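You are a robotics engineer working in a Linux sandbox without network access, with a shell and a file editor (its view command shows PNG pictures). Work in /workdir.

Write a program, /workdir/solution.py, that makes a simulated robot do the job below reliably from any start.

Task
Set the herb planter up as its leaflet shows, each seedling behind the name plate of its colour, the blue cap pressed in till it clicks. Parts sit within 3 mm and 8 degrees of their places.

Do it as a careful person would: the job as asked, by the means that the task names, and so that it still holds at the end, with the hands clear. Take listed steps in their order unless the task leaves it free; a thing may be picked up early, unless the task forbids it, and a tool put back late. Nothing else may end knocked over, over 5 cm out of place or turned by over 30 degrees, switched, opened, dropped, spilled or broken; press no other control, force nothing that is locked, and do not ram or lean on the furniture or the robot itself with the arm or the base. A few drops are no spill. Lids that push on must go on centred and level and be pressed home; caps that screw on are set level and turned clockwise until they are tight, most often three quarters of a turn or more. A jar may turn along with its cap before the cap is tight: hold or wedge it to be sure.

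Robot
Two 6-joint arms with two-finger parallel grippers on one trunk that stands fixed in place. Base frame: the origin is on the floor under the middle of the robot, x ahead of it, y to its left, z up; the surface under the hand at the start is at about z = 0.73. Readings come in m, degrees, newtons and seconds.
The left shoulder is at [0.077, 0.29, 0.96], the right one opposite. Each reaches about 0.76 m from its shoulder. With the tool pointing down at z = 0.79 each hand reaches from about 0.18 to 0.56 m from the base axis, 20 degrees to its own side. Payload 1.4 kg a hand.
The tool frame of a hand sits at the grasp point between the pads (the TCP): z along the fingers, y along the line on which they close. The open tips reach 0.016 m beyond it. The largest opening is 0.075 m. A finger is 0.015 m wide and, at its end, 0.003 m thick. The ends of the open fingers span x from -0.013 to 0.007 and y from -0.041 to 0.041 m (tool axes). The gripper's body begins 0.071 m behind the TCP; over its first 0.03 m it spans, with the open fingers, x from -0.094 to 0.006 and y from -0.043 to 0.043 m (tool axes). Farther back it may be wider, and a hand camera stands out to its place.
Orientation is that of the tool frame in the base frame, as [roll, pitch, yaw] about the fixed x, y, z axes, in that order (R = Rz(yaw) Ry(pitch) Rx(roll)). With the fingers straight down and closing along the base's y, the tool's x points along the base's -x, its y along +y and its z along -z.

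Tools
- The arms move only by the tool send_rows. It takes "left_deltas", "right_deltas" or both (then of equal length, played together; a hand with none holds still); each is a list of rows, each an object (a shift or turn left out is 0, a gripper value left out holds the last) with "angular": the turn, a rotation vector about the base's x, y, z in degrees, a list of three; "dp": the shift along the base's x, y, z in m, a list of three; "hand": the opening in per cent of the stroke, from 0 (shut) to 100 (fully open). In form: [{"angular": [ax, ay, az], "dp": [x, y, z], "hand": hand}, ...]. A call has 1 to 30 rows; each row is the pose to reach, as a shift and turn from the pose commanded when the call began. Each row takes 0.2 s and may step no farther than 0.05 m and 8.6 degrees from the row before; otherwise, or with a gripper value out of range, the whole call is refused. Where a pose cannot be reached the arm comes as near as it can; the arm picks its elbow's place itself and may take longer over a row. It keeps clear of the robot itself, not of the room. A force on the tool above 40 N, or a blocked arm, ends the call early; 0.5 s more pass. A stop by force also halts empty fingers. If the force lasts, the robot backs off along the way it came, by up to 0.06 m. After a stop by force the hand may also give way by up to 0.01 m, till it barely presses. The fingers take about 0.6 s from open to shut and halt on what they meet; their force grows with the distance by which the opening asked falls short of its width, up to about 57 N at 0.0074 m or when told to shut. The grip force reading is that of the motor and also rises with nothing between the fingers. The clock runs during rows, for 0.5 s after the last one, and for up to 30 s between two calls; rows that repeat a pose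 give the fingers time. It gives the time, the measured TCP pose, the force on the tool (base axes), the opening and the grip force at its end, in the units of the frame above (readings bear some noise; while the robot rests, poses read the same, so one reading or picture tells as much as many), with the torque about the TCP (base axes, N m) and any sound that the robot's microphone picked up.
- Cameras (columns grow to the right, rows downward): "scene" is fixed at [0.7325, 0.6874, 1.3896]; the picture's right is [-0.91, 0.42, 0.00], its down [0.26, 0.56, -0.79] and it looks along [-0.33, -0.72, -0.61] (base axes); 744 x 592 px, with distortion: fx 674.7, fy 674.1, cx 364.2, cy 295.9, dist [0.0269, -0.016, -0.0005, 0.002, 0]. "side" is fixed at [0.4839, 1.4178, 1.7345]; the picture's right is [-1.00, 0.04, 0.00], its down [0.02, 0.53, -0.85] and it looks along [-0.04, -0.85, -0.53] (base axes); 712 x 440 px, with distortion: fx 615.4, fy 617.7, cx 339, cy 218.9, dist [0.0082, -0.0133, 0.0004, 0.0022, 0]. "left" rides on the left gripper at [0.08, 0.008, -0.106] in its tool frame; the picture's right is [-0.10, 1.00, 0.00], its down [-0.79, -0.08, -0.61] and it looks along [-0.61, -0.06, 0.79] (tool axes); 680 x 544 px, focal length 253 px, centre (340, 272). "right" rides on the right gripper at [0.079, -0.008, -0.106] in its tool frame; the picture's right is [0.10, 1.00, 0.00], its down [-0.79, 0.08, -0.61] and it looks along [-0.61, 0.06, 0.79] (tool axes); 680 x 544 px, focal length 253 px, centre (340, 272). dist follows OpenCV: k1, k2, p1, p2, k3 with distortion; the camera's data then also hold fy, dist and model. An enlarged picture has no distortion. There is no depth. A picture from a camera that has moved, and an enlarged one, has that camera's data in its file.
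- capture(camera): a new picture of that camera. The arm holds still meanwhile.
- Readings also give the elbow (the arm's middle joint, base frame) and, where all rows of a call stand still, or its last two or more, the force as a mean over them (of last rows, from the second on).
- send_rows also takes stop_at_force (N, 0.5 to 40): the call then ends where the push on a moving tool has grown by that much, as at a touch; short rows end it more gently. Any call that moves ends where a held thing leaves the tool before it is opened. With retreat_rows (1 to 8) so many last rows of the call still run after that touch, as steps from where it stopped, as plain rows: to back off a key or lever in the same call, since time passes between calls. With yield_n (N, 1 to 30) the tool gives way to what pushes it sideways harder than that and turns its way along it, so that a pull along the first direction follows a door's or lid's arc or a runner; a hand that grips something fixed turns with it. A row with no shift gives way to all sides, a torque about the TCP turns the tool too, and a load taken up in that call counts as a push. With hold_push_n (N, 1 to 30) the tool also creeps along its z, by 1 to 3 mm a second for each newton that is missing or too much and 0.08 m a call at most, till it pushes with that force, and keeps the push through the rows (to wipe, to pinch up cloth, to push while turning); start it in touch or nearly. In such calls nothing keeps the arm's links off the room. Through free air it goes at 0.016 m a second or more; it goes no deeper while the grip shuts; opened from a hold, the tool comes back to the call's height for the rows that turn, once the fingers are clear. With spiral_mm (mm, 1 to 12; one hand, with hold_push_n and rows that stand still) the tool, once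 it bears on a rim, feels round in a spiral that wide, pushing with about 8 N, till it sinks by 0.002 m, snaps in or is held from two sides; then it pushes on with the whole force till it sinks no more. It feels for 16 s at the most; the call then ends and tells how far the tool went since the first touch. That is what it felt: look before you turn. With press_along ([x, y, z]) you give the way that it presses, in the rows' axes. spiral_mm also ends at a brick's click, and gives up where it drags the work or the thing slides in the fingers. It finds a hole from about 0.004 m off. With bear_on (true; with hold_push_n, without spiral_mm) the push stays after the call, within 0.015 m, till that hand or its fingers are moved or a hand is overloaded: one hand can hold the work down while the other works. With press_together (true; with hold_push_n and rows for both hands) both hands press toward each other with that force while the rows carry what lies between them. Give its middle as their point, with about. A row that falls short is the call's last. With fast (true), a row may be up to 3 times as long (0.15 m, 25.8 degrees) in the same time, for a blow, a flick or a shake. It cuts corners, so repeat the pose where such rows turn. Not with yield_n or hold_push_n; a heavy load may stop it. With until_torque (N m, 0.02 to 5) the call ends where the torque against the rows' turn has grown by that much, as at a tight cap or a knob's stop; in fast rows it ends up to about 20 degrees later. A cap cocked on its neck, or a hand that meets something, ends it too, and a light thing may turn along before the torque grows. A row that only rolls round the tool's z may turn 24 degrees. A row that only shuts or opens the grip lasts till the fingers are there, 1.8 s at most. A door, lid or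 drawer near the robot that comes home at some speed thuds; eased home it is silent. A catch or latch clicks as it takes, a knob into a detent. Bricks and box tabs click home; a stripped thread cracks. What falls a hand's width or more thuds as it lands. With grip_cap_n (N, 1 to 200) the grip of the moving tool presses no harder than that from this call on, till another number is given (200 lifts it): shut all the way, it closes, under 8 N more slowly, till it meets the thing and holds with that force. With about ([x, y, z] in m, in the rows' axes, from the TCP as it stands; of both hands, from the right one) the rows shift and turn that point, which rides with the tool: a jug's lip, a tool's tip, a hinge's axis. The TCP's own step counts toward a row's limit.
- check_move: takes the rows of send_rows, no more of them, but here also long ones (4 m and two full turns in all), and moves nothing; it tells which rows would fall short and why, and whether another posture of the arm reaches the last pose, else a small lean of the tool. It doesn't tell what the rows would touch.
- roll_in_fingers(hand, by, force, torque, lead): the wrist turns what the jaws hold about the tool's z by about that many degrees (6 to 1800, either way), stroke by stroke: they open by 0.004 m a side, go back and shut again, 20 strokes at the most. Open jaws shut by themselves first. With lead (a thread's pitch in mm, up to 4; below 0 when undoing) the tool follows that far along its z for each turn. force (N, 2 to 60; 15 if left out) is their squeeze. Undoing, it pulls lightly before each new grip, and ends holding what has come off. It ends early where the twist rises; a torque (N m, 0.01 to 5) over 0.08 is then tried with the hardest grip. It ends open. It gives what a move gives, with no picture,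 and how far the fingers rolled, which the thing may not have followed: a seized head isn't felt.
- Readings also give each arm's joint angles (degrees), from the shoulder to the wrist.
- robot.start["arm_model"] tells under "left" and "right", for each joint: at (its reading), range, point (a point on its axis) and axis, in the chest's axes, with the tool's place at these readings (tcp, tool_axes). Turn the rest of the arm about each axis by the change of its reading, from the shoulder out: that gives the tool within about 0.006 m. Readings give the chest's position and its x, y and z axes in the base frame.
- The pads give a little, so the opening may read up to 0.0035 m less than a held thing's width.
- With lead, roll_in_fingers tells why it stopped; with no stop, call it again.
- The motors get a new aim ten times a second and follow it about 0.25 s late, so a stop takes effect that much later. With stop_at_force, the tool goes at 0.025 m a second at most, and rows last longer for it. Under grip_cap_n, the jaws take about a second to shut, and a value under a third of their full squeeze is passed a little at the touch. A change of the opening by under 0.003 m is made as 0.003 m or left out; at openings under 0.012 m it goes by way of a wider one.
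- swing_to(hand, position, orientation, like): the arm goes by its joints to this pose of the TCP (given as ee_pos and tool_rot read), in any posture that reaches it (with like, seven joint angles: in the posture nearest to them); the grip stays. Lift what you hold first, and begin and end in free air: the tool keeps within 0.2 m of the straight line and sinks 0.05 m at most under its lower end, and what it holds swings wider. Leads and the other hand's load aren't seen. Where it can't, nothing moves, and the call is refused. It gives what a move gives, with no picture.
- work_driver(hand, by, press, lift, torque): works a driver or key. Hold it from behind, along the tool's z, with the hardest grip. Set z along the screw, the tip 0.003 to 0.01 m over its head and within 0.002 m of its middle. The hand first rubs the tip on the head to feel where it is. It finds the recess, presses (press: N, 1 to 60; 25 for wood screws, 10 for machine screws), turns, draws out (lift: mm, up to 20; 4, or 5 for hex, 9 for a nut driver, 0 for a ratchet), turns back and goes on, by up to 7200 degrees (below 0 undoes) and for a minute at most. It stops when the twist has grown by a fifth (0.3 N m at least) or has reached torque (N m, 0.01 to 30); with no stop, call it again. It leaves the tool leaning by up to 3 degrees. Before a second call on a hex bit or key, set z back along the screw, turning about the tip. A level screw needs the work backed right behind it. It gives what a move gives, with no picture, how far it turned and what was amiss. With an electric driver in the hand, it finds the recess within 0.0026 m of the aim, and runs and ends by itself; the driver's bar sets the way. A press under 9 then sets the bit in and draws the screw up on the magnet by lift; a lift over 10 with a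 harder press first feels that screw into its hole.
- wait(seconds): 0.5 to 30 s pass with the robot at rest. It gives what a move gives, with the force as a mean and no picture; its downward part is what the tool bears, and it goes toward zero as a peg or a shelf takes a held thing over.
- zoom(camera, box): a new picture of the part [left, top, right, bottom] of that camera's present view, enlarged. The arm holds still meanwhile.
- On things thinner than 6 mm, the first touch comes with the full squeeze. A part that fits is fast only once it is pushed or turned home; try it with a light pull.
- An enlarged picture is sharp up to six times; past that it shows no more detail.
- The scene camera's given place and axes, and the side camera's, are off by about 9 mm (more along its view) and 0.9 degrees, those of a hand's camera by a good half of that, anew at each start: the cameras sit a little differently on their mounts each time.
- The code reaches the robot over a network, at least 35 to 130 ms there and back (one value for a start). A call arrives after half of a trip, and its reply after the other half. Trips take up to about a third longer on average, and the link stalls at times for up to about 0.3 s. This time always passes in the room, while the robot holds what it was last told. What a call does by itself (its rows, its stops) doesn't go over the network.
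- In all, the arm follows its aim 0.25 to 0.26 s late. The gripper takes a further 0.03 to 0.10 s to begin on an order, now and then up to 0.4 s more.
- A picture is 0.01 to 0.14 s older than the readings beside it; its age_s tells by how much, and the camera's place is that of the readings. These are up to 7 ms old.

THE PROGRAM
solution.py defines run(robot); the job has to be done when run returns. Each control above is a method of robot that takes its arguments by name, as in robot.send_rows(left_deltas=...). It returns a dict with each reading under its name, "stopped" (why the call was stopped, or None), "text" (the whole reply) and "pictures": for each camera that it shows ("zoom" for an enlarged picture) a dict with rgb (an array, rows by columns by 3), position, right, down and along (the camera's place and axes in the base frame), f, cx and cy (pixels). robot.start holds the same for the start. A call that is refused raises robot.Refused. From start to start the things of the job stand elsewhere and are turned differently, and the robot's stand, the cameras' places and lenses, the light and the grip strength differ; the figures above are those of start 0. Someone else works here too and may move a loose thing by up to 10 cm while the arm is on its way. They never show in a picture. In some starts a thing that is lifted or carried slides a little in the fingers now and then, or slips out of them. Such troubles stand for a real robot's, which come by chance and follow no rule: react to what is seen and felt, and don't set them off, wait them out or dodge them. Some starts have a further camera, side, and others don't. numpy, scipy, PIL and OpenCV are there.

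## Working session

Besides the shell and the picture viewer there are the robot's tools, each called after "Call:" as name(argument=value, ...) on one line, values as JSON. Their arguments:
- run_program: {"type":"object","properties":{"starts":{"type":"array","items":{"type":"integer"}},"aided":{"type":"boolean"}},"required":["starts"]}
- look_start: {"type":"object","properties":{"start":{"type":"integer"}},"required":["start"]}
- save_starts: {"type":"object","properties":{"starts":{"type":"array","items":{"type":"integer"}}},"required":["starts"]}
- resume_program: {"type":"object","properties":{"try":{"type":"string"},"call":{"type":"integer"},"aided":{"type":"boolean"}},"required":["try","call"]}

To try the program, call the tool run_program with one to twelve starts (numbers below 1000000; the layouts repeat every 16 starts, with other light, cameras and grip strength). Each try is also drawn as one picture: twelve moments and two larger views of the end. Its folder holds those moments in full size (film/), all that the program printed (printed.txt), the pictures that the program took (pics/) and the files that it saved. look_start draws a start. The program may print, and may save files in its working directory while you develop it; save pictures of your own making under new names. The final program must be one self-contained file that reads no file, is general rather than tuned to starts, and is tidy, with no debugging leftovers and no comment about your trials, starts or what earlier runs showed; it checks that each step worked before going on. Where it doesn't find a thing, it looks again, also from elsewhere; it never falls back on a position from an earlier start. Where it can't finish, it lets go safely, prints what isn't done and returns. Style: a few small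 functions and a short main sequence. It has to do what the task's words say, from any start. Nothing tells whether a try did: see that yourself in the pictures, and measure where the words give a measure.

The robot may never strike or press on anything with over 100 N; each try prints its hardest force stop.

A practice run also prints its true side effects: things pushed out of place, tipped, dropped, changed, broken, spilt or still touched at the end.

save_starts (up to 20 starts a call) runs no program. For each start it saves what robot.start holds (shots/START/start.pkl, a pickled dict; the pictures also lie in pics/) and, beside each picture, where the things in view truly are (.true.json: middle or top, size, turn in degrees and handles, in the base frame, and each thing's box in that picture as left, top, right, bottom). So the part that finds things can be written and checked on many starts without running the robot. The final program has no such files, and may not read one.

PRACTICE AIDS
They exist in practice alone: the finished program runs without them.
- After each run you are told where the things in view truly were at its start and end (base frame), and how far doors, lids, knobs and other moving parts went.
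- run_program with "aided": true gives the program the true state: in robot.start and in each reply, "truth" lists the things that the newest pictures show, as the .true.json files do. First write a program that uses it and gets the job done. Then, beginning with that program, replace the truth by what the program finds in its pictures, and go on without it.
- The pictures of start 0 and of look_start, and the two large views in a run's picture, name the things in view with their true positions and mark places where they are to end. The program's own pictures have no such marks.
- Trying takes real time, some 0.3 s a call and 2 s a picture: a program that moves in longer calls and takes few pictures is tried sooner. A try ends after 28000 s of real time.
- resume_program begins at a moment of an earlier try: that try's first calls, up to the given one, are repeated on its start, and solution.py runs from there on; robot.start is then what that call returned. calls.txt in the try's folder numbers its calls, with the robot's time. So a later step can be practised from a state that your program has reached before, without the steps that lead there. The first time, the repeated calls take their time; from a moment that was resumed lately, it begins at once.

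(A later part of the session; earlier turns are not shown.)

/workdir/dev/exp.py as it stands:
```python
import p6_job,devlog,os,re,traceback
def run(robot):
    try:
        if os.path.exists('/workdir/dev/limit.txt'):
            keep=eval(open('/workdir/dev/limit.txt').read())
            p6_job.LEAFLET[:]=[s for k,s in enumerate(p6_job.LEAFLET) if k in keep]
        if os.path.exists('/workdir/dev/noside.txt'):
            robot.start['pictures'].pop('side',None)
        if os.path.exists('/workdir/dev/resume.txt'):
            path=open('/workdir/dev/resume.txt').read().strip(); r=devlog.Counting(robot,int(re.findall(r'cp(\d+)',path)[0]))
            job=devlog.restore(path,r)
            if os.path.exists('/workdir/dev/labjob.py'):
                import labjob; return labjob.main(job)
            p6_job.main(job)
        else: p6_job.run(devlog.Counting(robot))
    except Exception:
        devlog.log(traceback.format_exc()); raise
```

```bash
cd /workdir; ls dev tmp | head -100; cat tmp/build.py; cat tmp/stub.py; wc -l dev/p*.py
```

```text
dev:
__pycache__
base.py
dbg.py
devlog.py
dump.txt
exp.py
exp_main.py
geo.py
head.txt
lab.py
noside.txt
p1_shapes.py
p2_fit.py
p3_reach.py
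p4_arm.py
p5_find.py
p6_job.py
trials.txt
vis.py

tmp:
__pycache__
a
a.png
b
b.png
ba.py
ba2.py
bak1
bak2
bak3
bak4
bak5
bias.py
build.py
built.py
c36.png
c37.png
c42.png
c43.png
cams.pkl
cap.pkl
colours.py
cup.pkl
det.sh
e.py
e1.py
e10.py
e11.py
e2.py
e3.py
e4.py
e5.py
e6.py
e7.py
e8.py
e9.py
ed.py
ends.txt
err_007_start15.pkl
err_007_start23.pkl
errfit.py
errm.py
errmodel.py
fallback.py
findstat.py
fing.py
fing2.py
fitgeo.py
g.jpg
grid.py
hands.pkl
inhand.py
k.txt
lab_carry.py
lab_pinch.py
lg.sh
lid.pkl
log.txt
m0.png
m1.png
m2.png
m3.png
m5.png
montage.py
offs.py
p6_lasso.py
pa0.txt
pa1.txt
pb0.txt
pb1.txt
picof.py
pl.png
plates.py
pot.pkl
r1.txt
r2.txt
rp1.py
selfT.pkl
import re,sys
out=[]
for f in 'p1_shapes p2_fit p3_reach p4_arm p5_find p6_job'.split():
    L=[l for l in open(f'/workdir/dev/{f}.py').read().split('\n') if not l.rstrip().endswith('#dbg') and not re.match(r'from p\d_',l)]
    out.append('\n'.join(L).strip('\n'))
head=open('/workdir/dev/head.txt').read()
open(sys.argv[1] if len(sys.argv)>1 else '/workdir/solution.py','w').write(head+'\n\n\n'.join(out)+'\n')
import sys
sys.path.insert(0,'/workdir/dev')
from exp import run
  250 dev/p1_shapes.py
  320 dev/p2_fit.py
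  160 dev/p3_reach.py
  284 dev/p4_arm.py
  164 dev/p5_find.py
  483 dev/p6_job.py
 1661 total
```

```bash
cd /workdir; cat dev/p6_job.py
```

```text
from p5_find import *
# ---------------------------------------------------------------- picking and placing

DOWN = [0, 0, -1]
SQUEEZE = {PLATE: 60, LID: 60, CAP: 60, STICK: 45, CUP: 15, POT: 15}  # newtons
# Where the lid lies to draw a part nearer: with its end hole round a seedling, or on a cup with two pegs behind it.
CATCHES = {POT: [pose((-CUP_X[0], 0, 8))], CUP: [pose((99, 0, 35), turn(0, 0, spin)) for spin in (0, 180)]}
# How far a part that sits in its seat may seem to be off: sideways, in height and in degrees.
SEATED = {PLATE: (5, 2.5, 8), LID: (5, 2, 1.5), CAP: (2.5, 2.2, 6), STICK: (4, 3, 7), CUP: (3.5, 3, 7), POT: (4, 4, 7)}


def facing(T, part, hint):
    """Of the poses that the part's symmetry makes equal to T, the one nearest to the hint."""
    R = T[:3, :3].T @ hint[:3, :3]
    spin = np.degrees(np.arctan2(R[1, 0] - R[0, 1], R[0, 0] + R[1, 1]))
    return T @ pose(R=turn(0, 0, {LID: 0, PLATE: 180 * round(spin / 180)}.get(part.shape, spin)))


def misfit(part, T):
    """The shift and turn of the part from the pose T."""
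    return untwist(inv(facing(T, part, part.world)) @ part.world)


def confirm(views, body, things, trouble):
    """The body has to show in a view; the lid in most, as its row of holes also fits partly where it is not."""
    count, least = (4, .75) if body.shape is LID else (1, .55)
    if showing(views, body, things, count) < least:
        raise Trouble(f"the {body.name} {trouble}")


def squared(T):
    """Where a flat part at this pose in the tool frame ends up when the fingers close on its faces."""
    R = turn(*np.degrees(np.cross(T[:3, 1], (0, np.sign(T[1, 1]), 0))))
    return pose(R @ T[:3, 3] * (1, 0, 1), R @ T[:3, :3])


def standoff(T, opening, bodies):
    """A pose so far above this one that the hand touches nothing there, even if it arrives well off its aim."""
    poses = np.array([raised(T, dz) for dz in range(45, 80, 5)])
    return poses[clearances(puts(poses, Hand(opening).skin), bodies, 20).min(1).clip(0, 20).argmax()]


def approach(arm, part, grip, G, bodies):
    """Bring the open hand to the pose G in the part's frame, by sight. Returns whether it got there."""
    planned = part.world
    arm.travel(standoff(planned @ G, grip.opening, bodies), bodies, opening=grip.opening)
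    for attempt in range(4):
        views = arm.look(part, (part.world @ G)[:3, 3])
        off = difference(part.world @ G, arm.hand.T)[0]
        log("pick", len(views), showing(views, part, arm.things), np.r_[difference(part.world @ G, arm.hand.T)], arm.offset)  #dbg
        if attempt == 0:
            confirm(views, part, arm.things, "is not where it was")
        if norm(misfit(part, planned)[:3]) > 12:
            raise Trouble(f"the {part.name} has been moved")
        if attempt == 3 or norm(off) < 2.5 or attempt and off[2] > 9:
            return norm(off) < min(7, grip.depth + 1)
        arm.settle(part.world @ G)


def grasp(arm, part, grip, G, bodies):
    """Take hold of the part with the tool at the pose G in its frame."""
    planned = part.world
    if approach(arm, part, grip, G, bodies):
        arm.fingers(0, grip_cap_n=SQUEEZE[part.shape])
    if not -5 < arm.gap - grip.width < 4 or arm.gap < 1.5:
        arm.shunned.append(part.world @ G)
        raise Trouble(f"the fingers missed the {part.name}")
    part.attach(Body(np.eye(4), parent=arm.hand, slack=CLOSING * freedom(part)))
    part.T = squared(part.T) if part.shape is PLATE else part.T
    part.slack, arm.held, arm.held_gap, arm.source = np.zeros(6), part, arm.gap, planned
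    view = arm.view(arm.hand.T[:3, 3], 160)
    fit([(view, part)], arm.things, (12, 7, 4, 3, 2), [part.parent])
    log("held", arm.gap, agreement([view], part, arm.things), untwist(part.parent.T))  #dbg
    part.parent.slack = PINCH * freedom(part)


def holding(arm, T):
    """The tool pose that puts the held part at the pose T."""
    return facing(T, arm.held, arm.meant) @ inv(arm.held.world) @ arm.hand.T


def hover(arm, target, holder, bodies, within):
    """Bring the held part to the pose that target() gives, by sight."""
    arm.travel(holding(arm, raised(target(), 15)), bodies)
    for attempt in range(5):
        views = arm.look(holder, target()[:3, 3], helped=True)
        off = untwist(inv(target()) @ arm.held.world)
        log("hover", off, holder and agreement(views, holder, arm.things), np.array([100 * agreement([v], arm.held, arm.things) for v in views]).round(), untwist(arm.held.parent.T))  #dbg
        confirm(views, arm.held, arm.things, "sits askew in the fingers")
        if holder:
            confirm(views, holder, arm.things, "is not where it was")
        if attempt == 4 or norm(off[:2] / within) < 1 + attempt / 4 and abs(off[2]) < 4:
            break
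        arm.settle(holding(arm, target()))


def press(arm, force, rows=6, **options):
    """Push the held part down with this force. Returns whether something was heard to click."""
    reply = arm.send([arm.hand.T] * rows, hold_push_n=force, press_along=DOWN, **options)
    log("press", reply["stopped"], force, options, misfit(arm.held, arm.goal()) if arm.held else "", reply[arm.name + "_wrist_force"], brief(reply))  #dbg
    return any(line.startswith("heard") and ("snap" in line or "click" in line) for line in reply["text"].splitlines())


def leaning(end, inset, height, tilt):
    """A plate's pose in its seat's frame, with its corner at this end lowest, so far from its place and so high."""
    corner = pose((end * PLATE.hi[0], 0, 0))
    return corner @ pose((-end * inset, 0, height), turn(0, end * tilt, 0)) @ inv(corner)


def slot_in(arm, goal, holder, bodies):
    """A plate goes in by one corner, is moved against that end of its slot and is then let down the rest of the way.

    The corner comes down a little in front of the slot and is nudged back until it drops in.
    """
    def corner(end):
        return put(inv(goal()) @ facing(arm.held.world, arm.held, goal()), np.array([end * PLATE.hi[0], 0, 0]))

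    def tool(end, *way, across=0):
        return holding(arm, goal() @ pose((0, across, 0)) @ leaning(end, *way))

    tools = np.array([tool(end, 3.5, 6, 8) for end in (1, -1)])
    unseen = np.array([1, -1]) * (goal()[:3, 0] @ tools[0, :3, 0]) < 0
    end = (1, -1)[(pose_costs(tools, arm, arm.gap, [b for b in bodies if b is not arm.held]) + 3 * unseen).argmin()]
    front = -np.sign(goal()[:3, 1] @ holder.world[:3, 1])
    hover(arm, lambda: goal() @ pose((0, .9 * front, 0)) @ leaning(end, 3.5, 13.5, 8), holder, bodies, (2, .9))
    arm.move(raised(arm.hand.T, 4.5 - corner(end)[2]), 4)
    log("slid down", end, corner(end) * (end, front, 1), unseen[int(end < 0)])  #dbg
    for nudge in (2.5, 3.5, 4.5):
        if corner(end)[2] > 5.5 and (front * corner(end)[1] > 0 or corner(end)[2] < 7):
            arm.move(tool(end, 3.5, 4, 8, across=corner(end)[1] - front * nudge), 2)
            log("slid nudge", nudge, corner(end) * (end, front, 1))  #dbg
    if corner(end)[2] > 5.5:
        return False
    across = corner(end)[1]
    for _ in range(3):
        if end * corner(end)[0] < PLATE.hi[0] + 1:
            arm.move(tool(end, -2.5, 5, 8, across=across), 2.5)
            log("slid on", corner(end) * (end, 1, 1), corner(-end) * (end, 1, 1))  #dbg
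    for _ in range(4):
        if corner(-end)[2] > 7:
            arm.move(tool(end, -3, -1, 6.5, across=across), 2.5)
            log("slid in", corner(end) * (end, 1, 1), corner(-end) * (end, 1, 1))  #dbg
    if corner(-end)[2] > 7.5 or not lower(arm, goal):
        return False
    arm.look(holder, goal()[:3, 3], helped=True)
    log("slid seen", corner(end) * (end, front, 1), corner(-end) * (end, front, 1), untwist(arm.held.parent.T))  #dbg
    return max(corner(end)[2], corner(-end)[2]) < 5


def feel_in(arm, goal, holder, bodies):
    """A part with little play is let down lightly. The cap is then pressed until it clicks.

    If the lid or the cap stays on the rim, it feels round for its seat. The long dipstick would only lean over.
    """
    shape, depth = arm.held.shape, DEPTH[arm.held.shape]
    hover(arm, lambda: raised(goal(), depth + 4), holder, bodies, .8)
    clicked = press(arm, 4, 30 if shape is STICK else 8)
    if shape is not STICK and not clicked and misfit(arm.held, goal())[2] > depth - 4:
        clicked = press(arm, 6, spiral_mm=4)
    if misfit(arm.held, goal())[2] > min(depth - 3, 20):
        return False
    return shape is not CAP or clicked or any(press(arm, force) for force in (14, 22, 30))


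def lower(arm, goal):
    """Let the held part down onto its place, or until the fingers are about to touch what is there."""
    T, fingers = holding(arm, goal()), Hand(arm.gap + 12).fingers
    near = [b for b in arm.things if b is not arm.held]
    heights = np.arange(0, 20.)
    room = clearances(puts(np.array([raised(T, dz) for dz in heights]), fingers), near).min(1)
    T = raised(T, heights[np.argmax(room > 2)])
    loose = arm.held.shape in DROP
    for _ in range(7 if loose else 3):
        shift, spin = difference(T, arm.hand.T)
        if abs(shift[2]) > 2.5 or norm(spin) > 4 or loose and norm(shift[:2]) > .8:
            arm.move(T, 8)
            log("lowering", np.r_[difference(T, arm.hand.T)])  #dbg
    log("lower", heights[np.argmax(room > 2)], np.r_[difference(T, arm.hand.T)])  #dbg
    return arm.hand.T[2, 3] < T[2, 3] + 8


def let_go(arm, T, holder):
    """Open the fingers and draw the hand up. The part is then taken to lie at the pose T on the holder."""
    part, arm.held = arm.held, None
    arm.fingers(arm.gap + 12)
    part.T, part.parent, part.slack = T, None, table_slack(part.shape)
    part.attach(holder)
    arm.move(raised(arm.hand.T, 45))


def overdrawn(pull):
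    """The lid goes a little farther than the part that it draws, as its catch is loose."""
    return pull + 7 * pull / norm(pull)


def drag(arm, part, catch, pull, bodies):
    """Lower the held lid to its catch on a far part, draw that along the table and lift the lid off it again."""
    def lid(lift=0):
        return raised(part.world @ catch, lift)

    arm.meant, clear = lid(), part.shape.hi[2] - catch[2, 3] + 10
    hover(arm, lambda: lid(clear), part, bodies, 1.5)
    arm.move(holding(arm, lid()), 10)
    for _ in range(3):
        arm.creep(holding(arm, lid()))
        arm.look(part, part.world[:3, 3], helped=True)
        off = put(inv(part.world) @ arm.held.world @ inv(catch), np.zeros(3))
        log("noose", off, misfit(arm.held, lid()), untwist(arm.held.parent.T))  #dbg
        if norm(off[:2]) < 6 and off[2] < 3.5:
            arm.move(holding(arm, pose(overdrawn(pull)) @ lid(4)), 10)
            part.T, part.slack = pose(pull) @ part.T, table_slack(part.shape, 5)
            arm.look(part, part.world[:3, 3], helped=True)
            log("pulled", misfit(arm.held, lid()), untwist(arm.held.parent.T))  #dbg
            arm.move(holding(arm, lid(4)), 5)
            log("centred", misfit(arm.held, lid()))  #dbg
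            break
    arm.move(holding(arm, lid(clear + 10)), 10)
    confirm(arm.look(part, part.world[:3, 3], helped=True), part, arm.things, "is not where it was drawn to")
    log("drawn", part.T[:3, 3])  #dbg


def put_back(arm, bodies):
    """Set the held part down where it was taken from."""
    arm.meant = arm.source
    hover(arm, lambda: raised(arm.source, 14), None, bodies, 1)
    press(arm, 3, 12)
    let_go(arm, arm.source, None)


def place(arm, T, holder, bodies, final):
    """Put the held part at the pose T, in its seat on the holder or at a rest.

    The loose seats of cups and seedlings do not centre them, so these are looked at again before they are let go.
    """
    part, seat, arm.meant = arm.held, inv(holder.world) @ T if holder else T, T
    goal = (lambda: holder.world @ seat) if holder else (lambda: seat)
    arm.goal = goal  #dbg
    if final and PLAY[part.shape] < 2:
        way_in = slot_in if part.shape is PLATE else feel_in
        if not any(way_in(arm, goal, holder, bodies) for _ in range(4)):
            raise Trouble(f"the {part.name} does not go in")
    else:
        hover(arm, lambda: raised(goal(), DEPTH[part.shape] + 5 if final else 12), holder, bodies, 1.5 if final else 4)
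    for attempt in range(4):
        if not lower(arm, goal):
            raise Trouble(f"the {part.name} is caught on something")
        if not final or part.shape not in DROP:
            break
        arm.look(holder, goal()[:3, 3], helped=True)
        log("before release", misfit(part, goal()), untwist(part.parent.T))  #dbg
        if norm(misfit(part, goal())[:2]) < 1 + attempt / 3:
            break
    let_go(arm, goal(), holder)
    part.slack = seat_slack(part.shape) if final else part.slack
    views = arm.look(part, part.world[:3, 3], helped=True)
    log("placed", np.array([100 * agreement([v], part, arm.things) for v in views]).round(), misfit(part, goal()))  #dbg
    if showing(views, part, arm.things) < .75:
        raise Trouble(f"the {part.name} does not show clearly where it was put")
    part.slack = np.minimum(part.slack, SETTLED) if final else part.slack


# ---------------------------------------------------------------- the job

CHEST = Body(np.eye(4), Block((0, -420, 806), (168, 420, 854)))
TRUNK = Body(np.eye(4), Block((0, -420, 700), (144, 420, 854)))
# Where the left hand waits and looks from, as x, y, z, heading and lean; the right one does so opposite.
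LOOKOUTS = [(335, 320, 1030, -45, 36), (470, 270, 1010, -70, 30), (290, 190, 1000, -15, 30)]


class Job:
    def __init__(self, robot):
        self.kit = new_kit()
        self.steps = [[self.kit[name] for name in step] for step in LEAFLET]
        self.things, self.walls, self.troubled = [], [CHEST, TRUNK], True
        self.plan = None  # for the held part: the arm, the part's next pose, what that is on, and if it is its seat
        self.pull = None  # the shift by which a far part is to be drawn nearer
        self.free_depth = 200  # how far behind the trough the table is known to be free
        self.arms = [Arm(robot, side, self.things) for side in ("left", "right")]
        fixed = [Eye(robot, name, self.things) for name in ("scene", "side") if name in robot.start["pictures"]]
        self.eyes = fixed + self.arms
        for eye in self.eyes:
            eye.hiders = [CHEST] + [arm.hand for arm in self.arms]
        for arm in self.arms:
            arm.helpers = [eye for eye in self.eyes if eye is not arm]
            arm.calibrate()

    def bodies(self, arm=None):
        return self.things + self.walls + [other.hand for other in self.arms if arm and other is not arm]

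    def park(self, arm, lookout=LOOKOUTS[0]):
        x, y, z, heading, lean = np.array(lookout) * (1, np.sign(arm.shoulder[1]), 1, np.sign(arm.shoulder[1]), 1)
        T = pose((x, y, z), turn(0, 0, heading) @ turn(0, 180 - lean, 0))
        if norm(difference(T, arm.hand.T)[0]) > 40:
            arm.travel(T, self.bodies(arm))

    def make_room(self, arm):
        """Park the other arm. Returns what this one has to keep clear of."""
        self.park(self.arms[arm is self.arms[0]])
        return self.bodies(arm)

    def survey(self):
        """Look over the whole table, from further places while a thing is missing."""
        for lookout, span in zip(LOOKOUTS, (850, 1100, 1400)):
            for arm in self.arms:
                self.park(arm, lookout)
            take_stock([(eye, eye.view(MIDDLE, span)) for eye in self.eyes], self.kit, self.things)
            if len(self.things) == len(self.kit):
                break
        if self.kit["trough"] in self.things:
            self.walls = [CHEST, TRUNK, self.leaflet()]

    def leaflet(self):
        """A wall that keeps the hands off the leaflet, which leans back behind all parts."""
        T = self.kit["trough"].world
        back = max(put(inv(T) @ b.world, grid(*zip(b.shape.lo, b.shape.hi)))[:, 1].max() for b in self.things)
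        self.free_depth = max(self.free_depth, back + 15)
        return Body(T @ pose((0, self.free_depth, 0), turn(-35, 0, 0)), Block((-300, 0, 0), (300, 20, 400)))

    def seated(self, part):
        if part not in self.things or part.holder not in self.things or part.held:
            return False
        off = misfit(part, part.home)
        return all(np.less((norm(off[:2]), abs(off[2]), norm(off[3:])), SEATED[part.shape]))

    def free_spots(self, reach, *gone):
        """Places on the table, among the things, with room for a cup or a seedling. The roomiest come first."""
        hull = cv2.convexHull(np.float32([b.world[:2, 3] for b in self.things]))
        spots = grid(range(230, 760, 20), range(-350, 351, 20), [TABLE])
        among = np.array([cv2.pointPolygonTest(hull, tuple(p[:2]), True) > -10 for p in spots])
        spots = spots[among & (distance(spots, self.arms) < reach)]
        others = [b for b in self.things if b not in gone]
        room = clearances(spots[:, None] + grid([0], [0], (10, 40)), others, 90)[:, 1:].min(1)
        return [spots[k] for k in np.argsort(-room) if room[k] > 48]

    def rests(self, part):
        """Free poses where the part may be put down for a new grip, each with what it then lies on."""
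        trough, found = self.kit["trough"], []
        others = [b for b in self.things if b.shape not in (LID, TROUGH, PLATE)]
        for spin in (40, 65, 90, 115, 140, -40, -65, -90, -115, -140) if part.shape is LID else ():
            poses = np.array([trough.world @ pose((x, 0, RIM_Z - DEPTH[LID]), turn(0, 0, spin)) for x in (0, -55, 55)])
            found += [(T, trough) for T in poses[clearances(puts(poses, LID.skin), others).min(1) > 16][:1]]
        for spot in self.free_spots(620, part) if part.shape in (CAP, CUP, POT) else ():
            if len(found) < 8 and all(norm(T[:3, 3] - spot) > 70 for T, _ in found):
                found.append((pose(spot), None))
        return found

    def pick_cost(self, part, T):
        """How awkward it is to take the part from the pose T once all other parts are in place."""
        seats = {}
        for b in self.kit.values():
            seats[b] = Body(b.seat, b.shape, seats[b.holder]) if b.holder and b is not part else b
        return grip_costs(part, T, self.arms, [seats.get(b, b) for b in self.bodies()])[0].min()

    def too_far(self, part):
        T = part.world
        return part.shape in CATCHES and distance(T[:3, 3], self.arms) > 680 and self.pick_cost(part, T) > 8

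    def plan_drag(self, far):
        """A pose of the lid that catches a far part, a pull that brings this within reach, and the lid's grip costs."""
        def costs_at(T):
            return grip_costs(lid, T, self.arms, self.bodies())[0]

        lid, here, least, best = self.kit["lid"], far.world[:3, 3], 50, None
        poses = np.array([pose(here, turn(0, 0, spin)) @ T for spin in range(0, 360, 12) for T in CATCHES[far.shape]])
        catching, rests = np.array([costs_at(T) for T in poses]), [(T, costs_at(T)) for T, _ in self.rests(lid)]
        pulls = [(self.pick_cost(far, pose(spot)) + norm(spot - here) / 50, spot - here)
                 for spot in self.free_spots(710, far, lid) if 30 < norm(spot - here) < 200]
        for after, pull in sorted([entry for entry in pulls if entry[0] < 11 and rests], key=lambda entry: entry[0]):
            way = np.array([pose(share * overdrawn(pull)) for share in np.linspace(0, 1, 9)])
            swept = np.hstack([puts(shift @ poses, LID.skin) for shift in way])
            fine = clearances(swept, [b for b in self.bodies() if b not in (lid, far)])[:, 1:].min(1) > 12
            fine &= (far.shape is POT) | ((poses[:, :2, 3] - here[:2]) @ pull[:2] > 92 * norm(pull))
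            top = here + pull + (0, 0, RIM_Z)
            resting = np.min([costs + 1000 * (LID.dist(put(inv(T), top)) < 35) for T, costs in rests], 0)
            for T, costs in zip(poses[fine], resting + catching[fine]):
                if after + costs.min() < least:
                    costs = costs + np.max([costs_at(shift @ T) for shift in way[2::2]], 0)
                    if after + costs.min() < least:
                        least, best = after + costs.min(), (T, pull, costs)
        return best

    def take_up(self, part):
        """Pick the part up for the move to its seat, or to a rest from where it can be taken there.

        Before the lid goes on, it is taken to any cup or seedling that is too far for the fingers.
        """
        goal, holder, onward = facing(part.home, part, part.world), part.holder, 0
        for far in filter(self.too_far, self.things if part.shape is LID and part.troubles < 5 else ()):
            if found := self.plan_drag(far):
                holder, (goal, self.pull, onward) = far, found
                log("noose for", far.name, self.pull, onward.min(), [arm.lack for arm in self.arms])  #dbg
                break
        rests = self.rests(part)
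        move = next_move(part, goal, [T for T, _ in rests], self.arms, self.bodies(), onward)
        if not move:
            raise Trouble(f"the {part.name} is out of reach")
        arm, grip, G, stop, G_end = move
        log(part.name, arm.name, "final" if stop is goal else "rest", "width", grip.width, "depth", grip.depth, arm.stance(part.world @ G), arm.stance(stop @ G_end))  #dbg
        on = holder if stop is goal else next(b for T, b in rests if T is stop)
        self.plan = arm, (inv(on.world) if on else np.eye(4)) @ stop @ G_end @ inv(G), on, stop is goal
        grasp(arm, part, grip, G, self.make_room(arm))
        arm.move(raised(arm.hand.T, 45))

    def lid_rest(self, arm):
        """The rest that suits the held lid best, in the trough's frame."""
        lid, bodies = arm.held, [b for b in self.bodies(arm) if b is not arm.held]
        rests, seating = [T for T, _ in self.rests(lid)], grip_costs(lid, lid.home, self.arms, bodies)[0]
        costs = pose_costs(np.array([holding(arm, T) for T in rests]), arm, arm.gap + 12, bodies)
        costs += [min(12, (seating + grip_costs(lid, T, self.arms, bodies)[0]).min()) for T in rests]
        return inv(lid.holder.world) @ rests[costs.argmin()]

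    def carry(self, part):
        """Move the part to its seat, or a stage nearer to it."""
        for body in (part, part.holder):
            if body not in self.things:
                raise Trouble(f"the {body.name} is not to be seen")
        if not part.held:
            self.take_up(part)
        arm, T, on, final = self.plan
        if on and on.shape in CATCHES:
            self.plan = arm, None, part.holder, False
            return drag(arm, on, T, self.pull, self.bodies(arm))
        T = self.lid_rest(arm) if T is None else T
        place(arm, on.world @ T if on else T, on, self.bodies(arm), final)

    def recover(self):
        """Get the hands clear and look at everything anew."""
        for arm in self.arms:
            if not arm.held and arm.gap < 70:
                arm.fingers(arm.gap + 12)
            if arm.hand.T[2, 3] < TABLE + 150:
                arm.move(raised(arm.hand.T, 40))
        self.survey()

    def turn_of(self, part):
        """Within a step, a held part comes first, then those that gave least trouble, and of these the easiest."""
        known = part in self.things and part.holder in self.things
        ends = [(part.world, False), (facing(part.home, part, part.world), True)] if known else []
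        costs = sum(grip_costs(part, T, self.arms, self.bodies(), final)[0] for T, final in ends)
        log("turn", part.name, np.min(costs))  #dbg
        return not part.held, part.troubles // 2, not known, np.min(costs)

    def complete(self, step):
        """Seat the parts of one step, looking again where something goes wrong. Returns whether all are seated."""
        part = step[0]
        for _ in range(12 + 3 * len(step)):
            try:
                if self.troubled:
                    self.recover()
                self.troubled = False
                if all(map(self.seated, step)):
                    break
                part = min((part for part in step if not self.seated(part)), key=self.turn_of)
                checkpoint(self, part.name)  #dbg
                self.carry(part)
            except Trouble as trouble:
                log("TROUBLE", trouble)  #dbg
                print(f"Looking again, as {trouble}.")
                self.troubled, part.troubles = True, part.troubles + 1
        return all(map(self.seated, step))

    def finish(self):
        """Put back what a hand still holds, get the hands clear and tell how things stand."""
        try:
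            for arm in self.arms:
                if arm.held:
                    put_back(arm, self.bodies(arm))
            self.survey()
        except Trouble as trouble:
            print(f"No last look, as {trouble}.")
        log("end", *[f"{part.name} {misfit(part, part.home)}" for step in self.steps for part in step if part in self.things and part.holder in self.things])  #dbg
        undone = [part.name for step in self.steps for part in step if not self.seated(part)]
        print("Not seen in place: " + ", ".join(undone) + "." if undone else "The planter is set up.")


def run(robot):
    job = Job(robot)
    main(job)  #dbg
def main(job):  #dbg
    for step in job.steps:
        if not job.complete(step):
            break
    job.finish()
```

```bash
cd /workdir; rm -f dev/noside.txt dev/dump.txt; grep -nE "plate|slid|hover|TROUBLE" runs/068_start307/log.txt | head -70 | cut -c1-170
```

```text
15:[0 94s] find basil plate 3 0.99 0.99@466,-103
16:[0 95s] find chives plate 3 0.94 0.94@361,4
17:[0 95s] find thyme plate 3 1.04 1.04@414,-49
18:[1 97s] turn basil plate 0.89
19:[1 97s] turn chives plate 0.19
20:[1 98s] turn thyme plate 0.60
21:[1 98s] --- call 17 chives plate
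22:[1 98s] chives plate left final width 4 depth 10 [-47.  436.8 -19.6 170.5  -3.1  -1.1] [-35.7 505.9 -17.6 170.7  -1.3   9.4]
25:[2 133s] refind chives plate 0.59 1.05 [-0.1  1.4 -0.   0.  -0.  -0.7]
31:[5 162s] hover [-4.   0.9 21.6  0.1 -0.7 -0.3] 1.11 [ 98. 104.  71.  62.] [-0.1 -0.1 -0.5 -0.   0.7  0. ]
32:[6 175s] hover [ 1.8 -1.8 -1.5  0.2 -0.3  0. ] 1.14 [ 90. 103.  86.  75.] [-0.  -0.1 -0.6 -0.   0.8  0. ]
34:[7 188s] hover [-0.1  0.3  0.8 -0.1  0.4 -0. ] 1.13 [ 94. 104.  91.  81.] [ 0.2 -0.1 -1.  -0.   0.4  0. ]
35:[7 191s] slid down 1 [18.4  1.2  9.3] False
36:[7 194s] slid nudge 2.50 [18.4 -0.8  8. ]
38:[8 205s] hover [-0.2  1.   6.1  0.2  0.1 -0.1] 1.14 [ 96. 102.  89.  68.] [ 0.3 -0.  -1.1 -0.   0.2  0. ]
39:[9 216s] hover [-0.8 -1.6  0.2 -0.1 -0.4 -0.2] 1.14 [ 93. 104.  85.  77.] [ 0.3 -0.  -1.1 -0.   0.5  0. ]
41:[10 229s] hover [-0.6  0.3 -0.9 -0.   0.3  0.1] 1.15 [ 99. 103.  87.  77.] [ 0.3 -0.  -1.1 -0.   0.3  0. ]
42:[10 232s] slid down 1 [18.3  1.7  9. ] False
43:[10 234s] slid nudge 2.50 [18.9 -0.2  8.1]
45:[11 245s] hover [-0.3 -2.   3.2  0.1  0.  -0.5] 1.15 [90. 98. 86. 69.] [ 0.4 -0.  -1.  -0.   0.   0. ]
46:[12 256s] hover [-0.1  0.5  2.5  0.3  0.   0.1] 1.15 [ 94. 100.  97.  72.] [ 0.3 -0.  -0.8 -0.   0.   0. ]
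47:[12 260s] slid down 1 [17.7  2.6  9. ] False
48:[12 262s] slid nudge 2.50 [18.5 -0.1  7.7]
50:[13 272s] hover [-0.7 -0.5  7.7 -0.  -0.4 -0.2] 1.16 [ 98. 101.  94.  67.] [ 0.2 -0.  -1.1 -0.   0.5  0. ]
52:[14 286s] hover [-0.1  0.8 -0.3  0.2 -0.4 -0.1] 1.16 [ 96.  99. 103.  63.] [ 0.3 -0.  -1.2  0.   0.6  0. ]
53:[14 291s] slid down 1 [18.6  0.9  9. ] False
54:[14 295s] slid nudge 2.50 [18.3 -0.4  7.6]
55:[14 295s] TROUBLE the chives plate does not go in
58:[15 317s] turn basil plate 0.89
59:[15 317s] turn chives plate 1.16
60:[15 317s] turn thyme plate 0.67
61:[15 317s] --- call 117 chives plate
63:[16 332s] hover [-1.3  7.1 16.7 -0.5 -0.3 -0.8] 1.13 [ 94. 104.  96.  67.] [ 0.3 -0.  -1.   0.   0.4  0. ]
64:[17 343s] hover [-0.2 -0.2 -1.1  0.2  0.5  0.2] 1.16 [100. 102.  95.  72.] [ 0.4 -0.  -1.   0.   0.3  0. ]
65:[17 345s] slid down 1 [18.8  0.8  5.3] False
66:[17 348s] slid on [19.5  0.2  4. ] [-24.   -0.   10.7]
67:[17 350s] slid on [20.7 -0.1  4.1] [-22.8  -0.3  11. ]
68:[17 352s] slid on [22.2  0.1  5. ] [-21.3  -0.1  11.5]
69:[17 354s] slid in [22.6  0.8  2. ] [-21.    0.8   7.4]
70:[17 355s] slid in [22.9  0.7  0.5] [-20.8   0.7   5.8]
74:[18 364s] slid seen [21.4  0.6 -0. ] [-22.6   0.7   0.3] [ 0.6 -0.  -0.9  0.  -0.1  0. ]
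78:[19 372s] turn basil plate 0.89
79:[19 373s] turn thyme plate 0.67
80:[19 373s] --- call 151 thyme plate
81:[19 373s] thyme plate left final width 4 depth 10 [-45.4 467.3 -16.  156.   -1.6   0.2] [-34.5 525.7 -14.  156.4   2.8   9.7]
90:[23 410s] hover [-2.5  0.9 22.6 -0.3  0.3 -0.1] 1.06 [83. 88. 95. 74.] [-0.5 -0.  -0.1 -0.  -0.4  0. ]
91:[24 421s] hover [ 0.2 -1.  -0.9  0.2  0.2 -0.1] 1.07 [92. 94. 80. 81.] [-0.5 -0.   0.1 -0.  -0.4  0. ]
92:[24 425s] slid down 1 [18.7  0.3  4.5] False
93:[24 427s] slid on [18.4 -0.2  4.2] [-25.1  -0.   11.1]
94:[24 430s] slid on [21.4 -0.5  3.8] [-22.1  -0.6  10.5]
95:[24 431s] slid on [21.9  0.1  5.8] [-21.6   0.   12.4]
96:[24 433s] slid in [22.2  0.3  4.1] [-21.4   0.1   9.7]
97:[24 435s] slid in [22.7 -0.9  0.3] [-21.   -1.1   5.5]
100:[24 443s] refind thyme plate 0.76 0.87 [-0.2 -0.   0.3 -0.  -0.   0. ]
101:[25 444s] slid seen [21.6  0.4 -0.2] [-22.4   0.    0.2] [-0.7 -0.1  0.4 -0.  -0.4  0. ]
105:[26 456s] turn basil plate 0.89
106:[26 456s] --- call 202 basil plate
107:[26 456s] basil plate left final width 4 depth 10 [-45.5 524.2 -20.4 149.7  -1.6  -0. ] [-30.3 383.2 -18.4 150.6   6.   12.8]
115:[28 482s] refind basil plate 0.77 0.81 [-0.1 -0.   0.1 -0.   0.   0. ]
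116:[29 483s] hover [-2.  -0.3 23.7 -0.1  0.   0.1] 1.07 [ 96. 103.  58.  45.] [-0.5  0.  -0.6 -0.  -0.2  0. ]
118:[29 493s] refind basil plate 0.71 0.74 [-0.1 -0.   0.2  0.   0.   0. ]
119:[30 494s] hover [0.9 0.2 0.2 0.1 0.1 0.1] 1.14 [ 95. 104.  80.  98.] [-0.1 -0.  -0.8 -0.  -0.1  0. ]
120:[30 497s] slid down 1 [18.3  0.5  7.9] False
121:[30 499s] slid nudge 2.50 [14.3 -1.2  6.1]
122:[30 501s] slid nudge 3.50 [14.6 -3.   4.4]
123:[30 503s] slid on [17.5 -3.6  4.3] [-25.9  -3.4  11.5]
124:[30 505s] slid on [20.9 -3.4  4.7] [-22.6  -3.1  11.3]
125:[30 507s] slid on [21.2 -3.7  7. ] [-22.3  -3.4  13.7]
126:[30 509s] slid in [21.8 -3.5  3.1] [-21.8  -3.3   8.7]
127:[30 511s] slid in [22.3 -3.2 -0.5] [-21.4  -3.    4.8]
```

```bash
cd /workdir; grep -nE "plate|slid|hover|TROUBLE" runs/068_start303/log.txt | head -50 | cut -c1-170
```

```text
14:[0 78s] find basil plate 3 0.96 0.96@357,12
15:[0 78s] find chives plate 3 1.02 1.02@445,135
16:[0 78s] find thyme plate 3 0.98 0.98@402,73
17:[1 79s] turn basil plate 0.75
18:[1 79s] turn chives plate 0.67
19:[1 79s] turn thyme plate 0.34
20:[1 79s] --- call 16 thyme plate
21:[1 79s] thyme plate right final width 4 depth 10 [ 47.4 489.1 -17.  161.1  -2.9  -6.7] [ 37.6 430.9 -15.  161.1  -2.9  -6.7]
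26:[3 134s] refind thyme plate 0.66 0.64 [-0.4  0.1  0.9  0.   0.4 -0. ]
27:[4 135s] hover [ 3.7  3.1 23.9 -0.   0.4 -0. ] 0.98 [102. 101.  26.  38.] [-0.5  0.  -0.   0.   0.  -0. ]
28:[5 149s] hover [-0.7 -0.4 -0.5 -0.1  0.3 -0.2] 1.07 [103.  97.  37.  45.] [-0.8  0.   0.4 -0.   0.3  0. ]
29:[5 153s] slid down -1 [19.   1.   9.3] False
30:[5 156s] slid nudge 2.50 [16.2  0.2  7.3]
31:[5 159s] slid nudge 3.50 [12.4 -0.5  5.5]
32:[5 162s] slid nudge 4.50 [11.6 -2.2  4.7]
33:[5 166s] slid on [11.2 -2.6  5.4] [-32.   -2.4  13.6]
34:[5 170s] slid on [14.  -3.   5.4] [-29.3  -2.7  13.2]
35:[5 173s] slid on [18.5 -4.5  5.3] [-24.9  -4.4  12.4]
36:[5 176s] slid in [23.4 -4.4  2.5] [-20.3  -4.3   7.6]
37:[5 178s] slid in [24.6 -3.2  0.9] [-19.1  -3.1   5.8]
40:[5 186s] refind thyme plate 0.54 0.52 [-2.3  0.   8.5  0.  22.4 -0. ]
41:[6 187s] slid seen [15.8 -4.8 10.4] [-28.2  -4.8  11.6] [ 0.1  0.1  1.4 -0.   0.6  0. ]
42:[6 193s] TROUBLE the arm did not get where it was sent
45:[6 208s] refind basil plate 0.65 0.90 [-1.8 -4.  -0.  -0.   0.  -0.1]
46:[6 208s] refind chives plate 0.71 1.03 [-0.4 -4.  -0.   0.  -0.   0.6]
47:[7 209s] turn basil plate 0.74
48:[7 209s] turn chives plate 0.65
49:[7 210s] turn thyme plate 1.36
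50:[7 210s] --- call 64 thyme plate
52:[7 225s] refind thyme plate 0.60 0.86 [-0.8 -0.1 -1.7  0.   5.5 -0. ]
53:[8 226s] hover [-6.1 -3.6 15.6 -0.3  7.8 -0.3] 1.12 [95. 93. 93. 85.] [-1.   0.  -1.4 -0.   8.2  0. ]
54:[9 237s] hover [0.8 0.  1.5 0.2 0.2 0.2] 1.12 [92. 96. 87. 84.] [-0.7  0.  -1.6 -0.   8.6  0. ]
55:[9 242s] slid down -1 [17.8  0.8  4.4] False
56:[9 245s] slid on [21.4  0.3  4.3] [-22.1   0.7  10.7]
57:[9 247s] slid on [22.2  1.2  5.8] [-21.3   1.6  12.5]
58:[9 250s] slid on [22.3  0.5  6.2] [-21.2   0.8  12.7]
59:[9 253s] slid in [22.1  1.8  1.3] [-21.5   1.8   6.9]
62:[10 266s] slid seen [22.1  0.2  0.4] [-21.9  -0.2   0.5] [-0.7  0.  -1.4 -0.   8.7  0. ]
66:[11 277s] turn basil plate 0.73
67:[11 277s] turn chives plate 0.63
68:[11 277s] --- call 96 chives plate
69:[11 277s] chives plate left final width 4 depth 10 [-17.  433.6 -22.9 181.4   0.4 -72.1] [-29.4 497.2 -20.9 181.4   0.4 -74.7]
77:[14 312s] hover [ 2.6  0.6 18.5  0.2  0.2 -0.5] 1.09 [106.  99.  98.  94.] [ 0.4 -0.1 -0.2 -0.  -0.5 -0. ]
78:[15 322s] hover [ 0.8  0.1  0.1 -0.1 -0.1  0.2] 1.03 [102. 101.  90.  86.] [ 0.3 -0.1 -0.1 -0.  -0.4 -0. ]
79:[15 324s] slid down -1 [17.6  0.2  5.3] False
80:[15 326s] slid on [20.3  0.4  3.8] [-23.1   0.5  10.6]
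81:[15 327s] slid on [22.9 -0.3  4. ] [-20.6  -0.3  10.6]
82:[15 328s] slid on [22.6 -0.1  4. ] [-21.    0.   10.4]
83:[15 330s] slid in [22.9  0.3  1.1] [-20.7   0.7   6.5]
86:[16 337s] slid seen [22.2 -0.1  0.4] [-21.7  -0.1  -0.1] [ 0.2 -0.1  0.1 -0.   0.3 -0. ]
```

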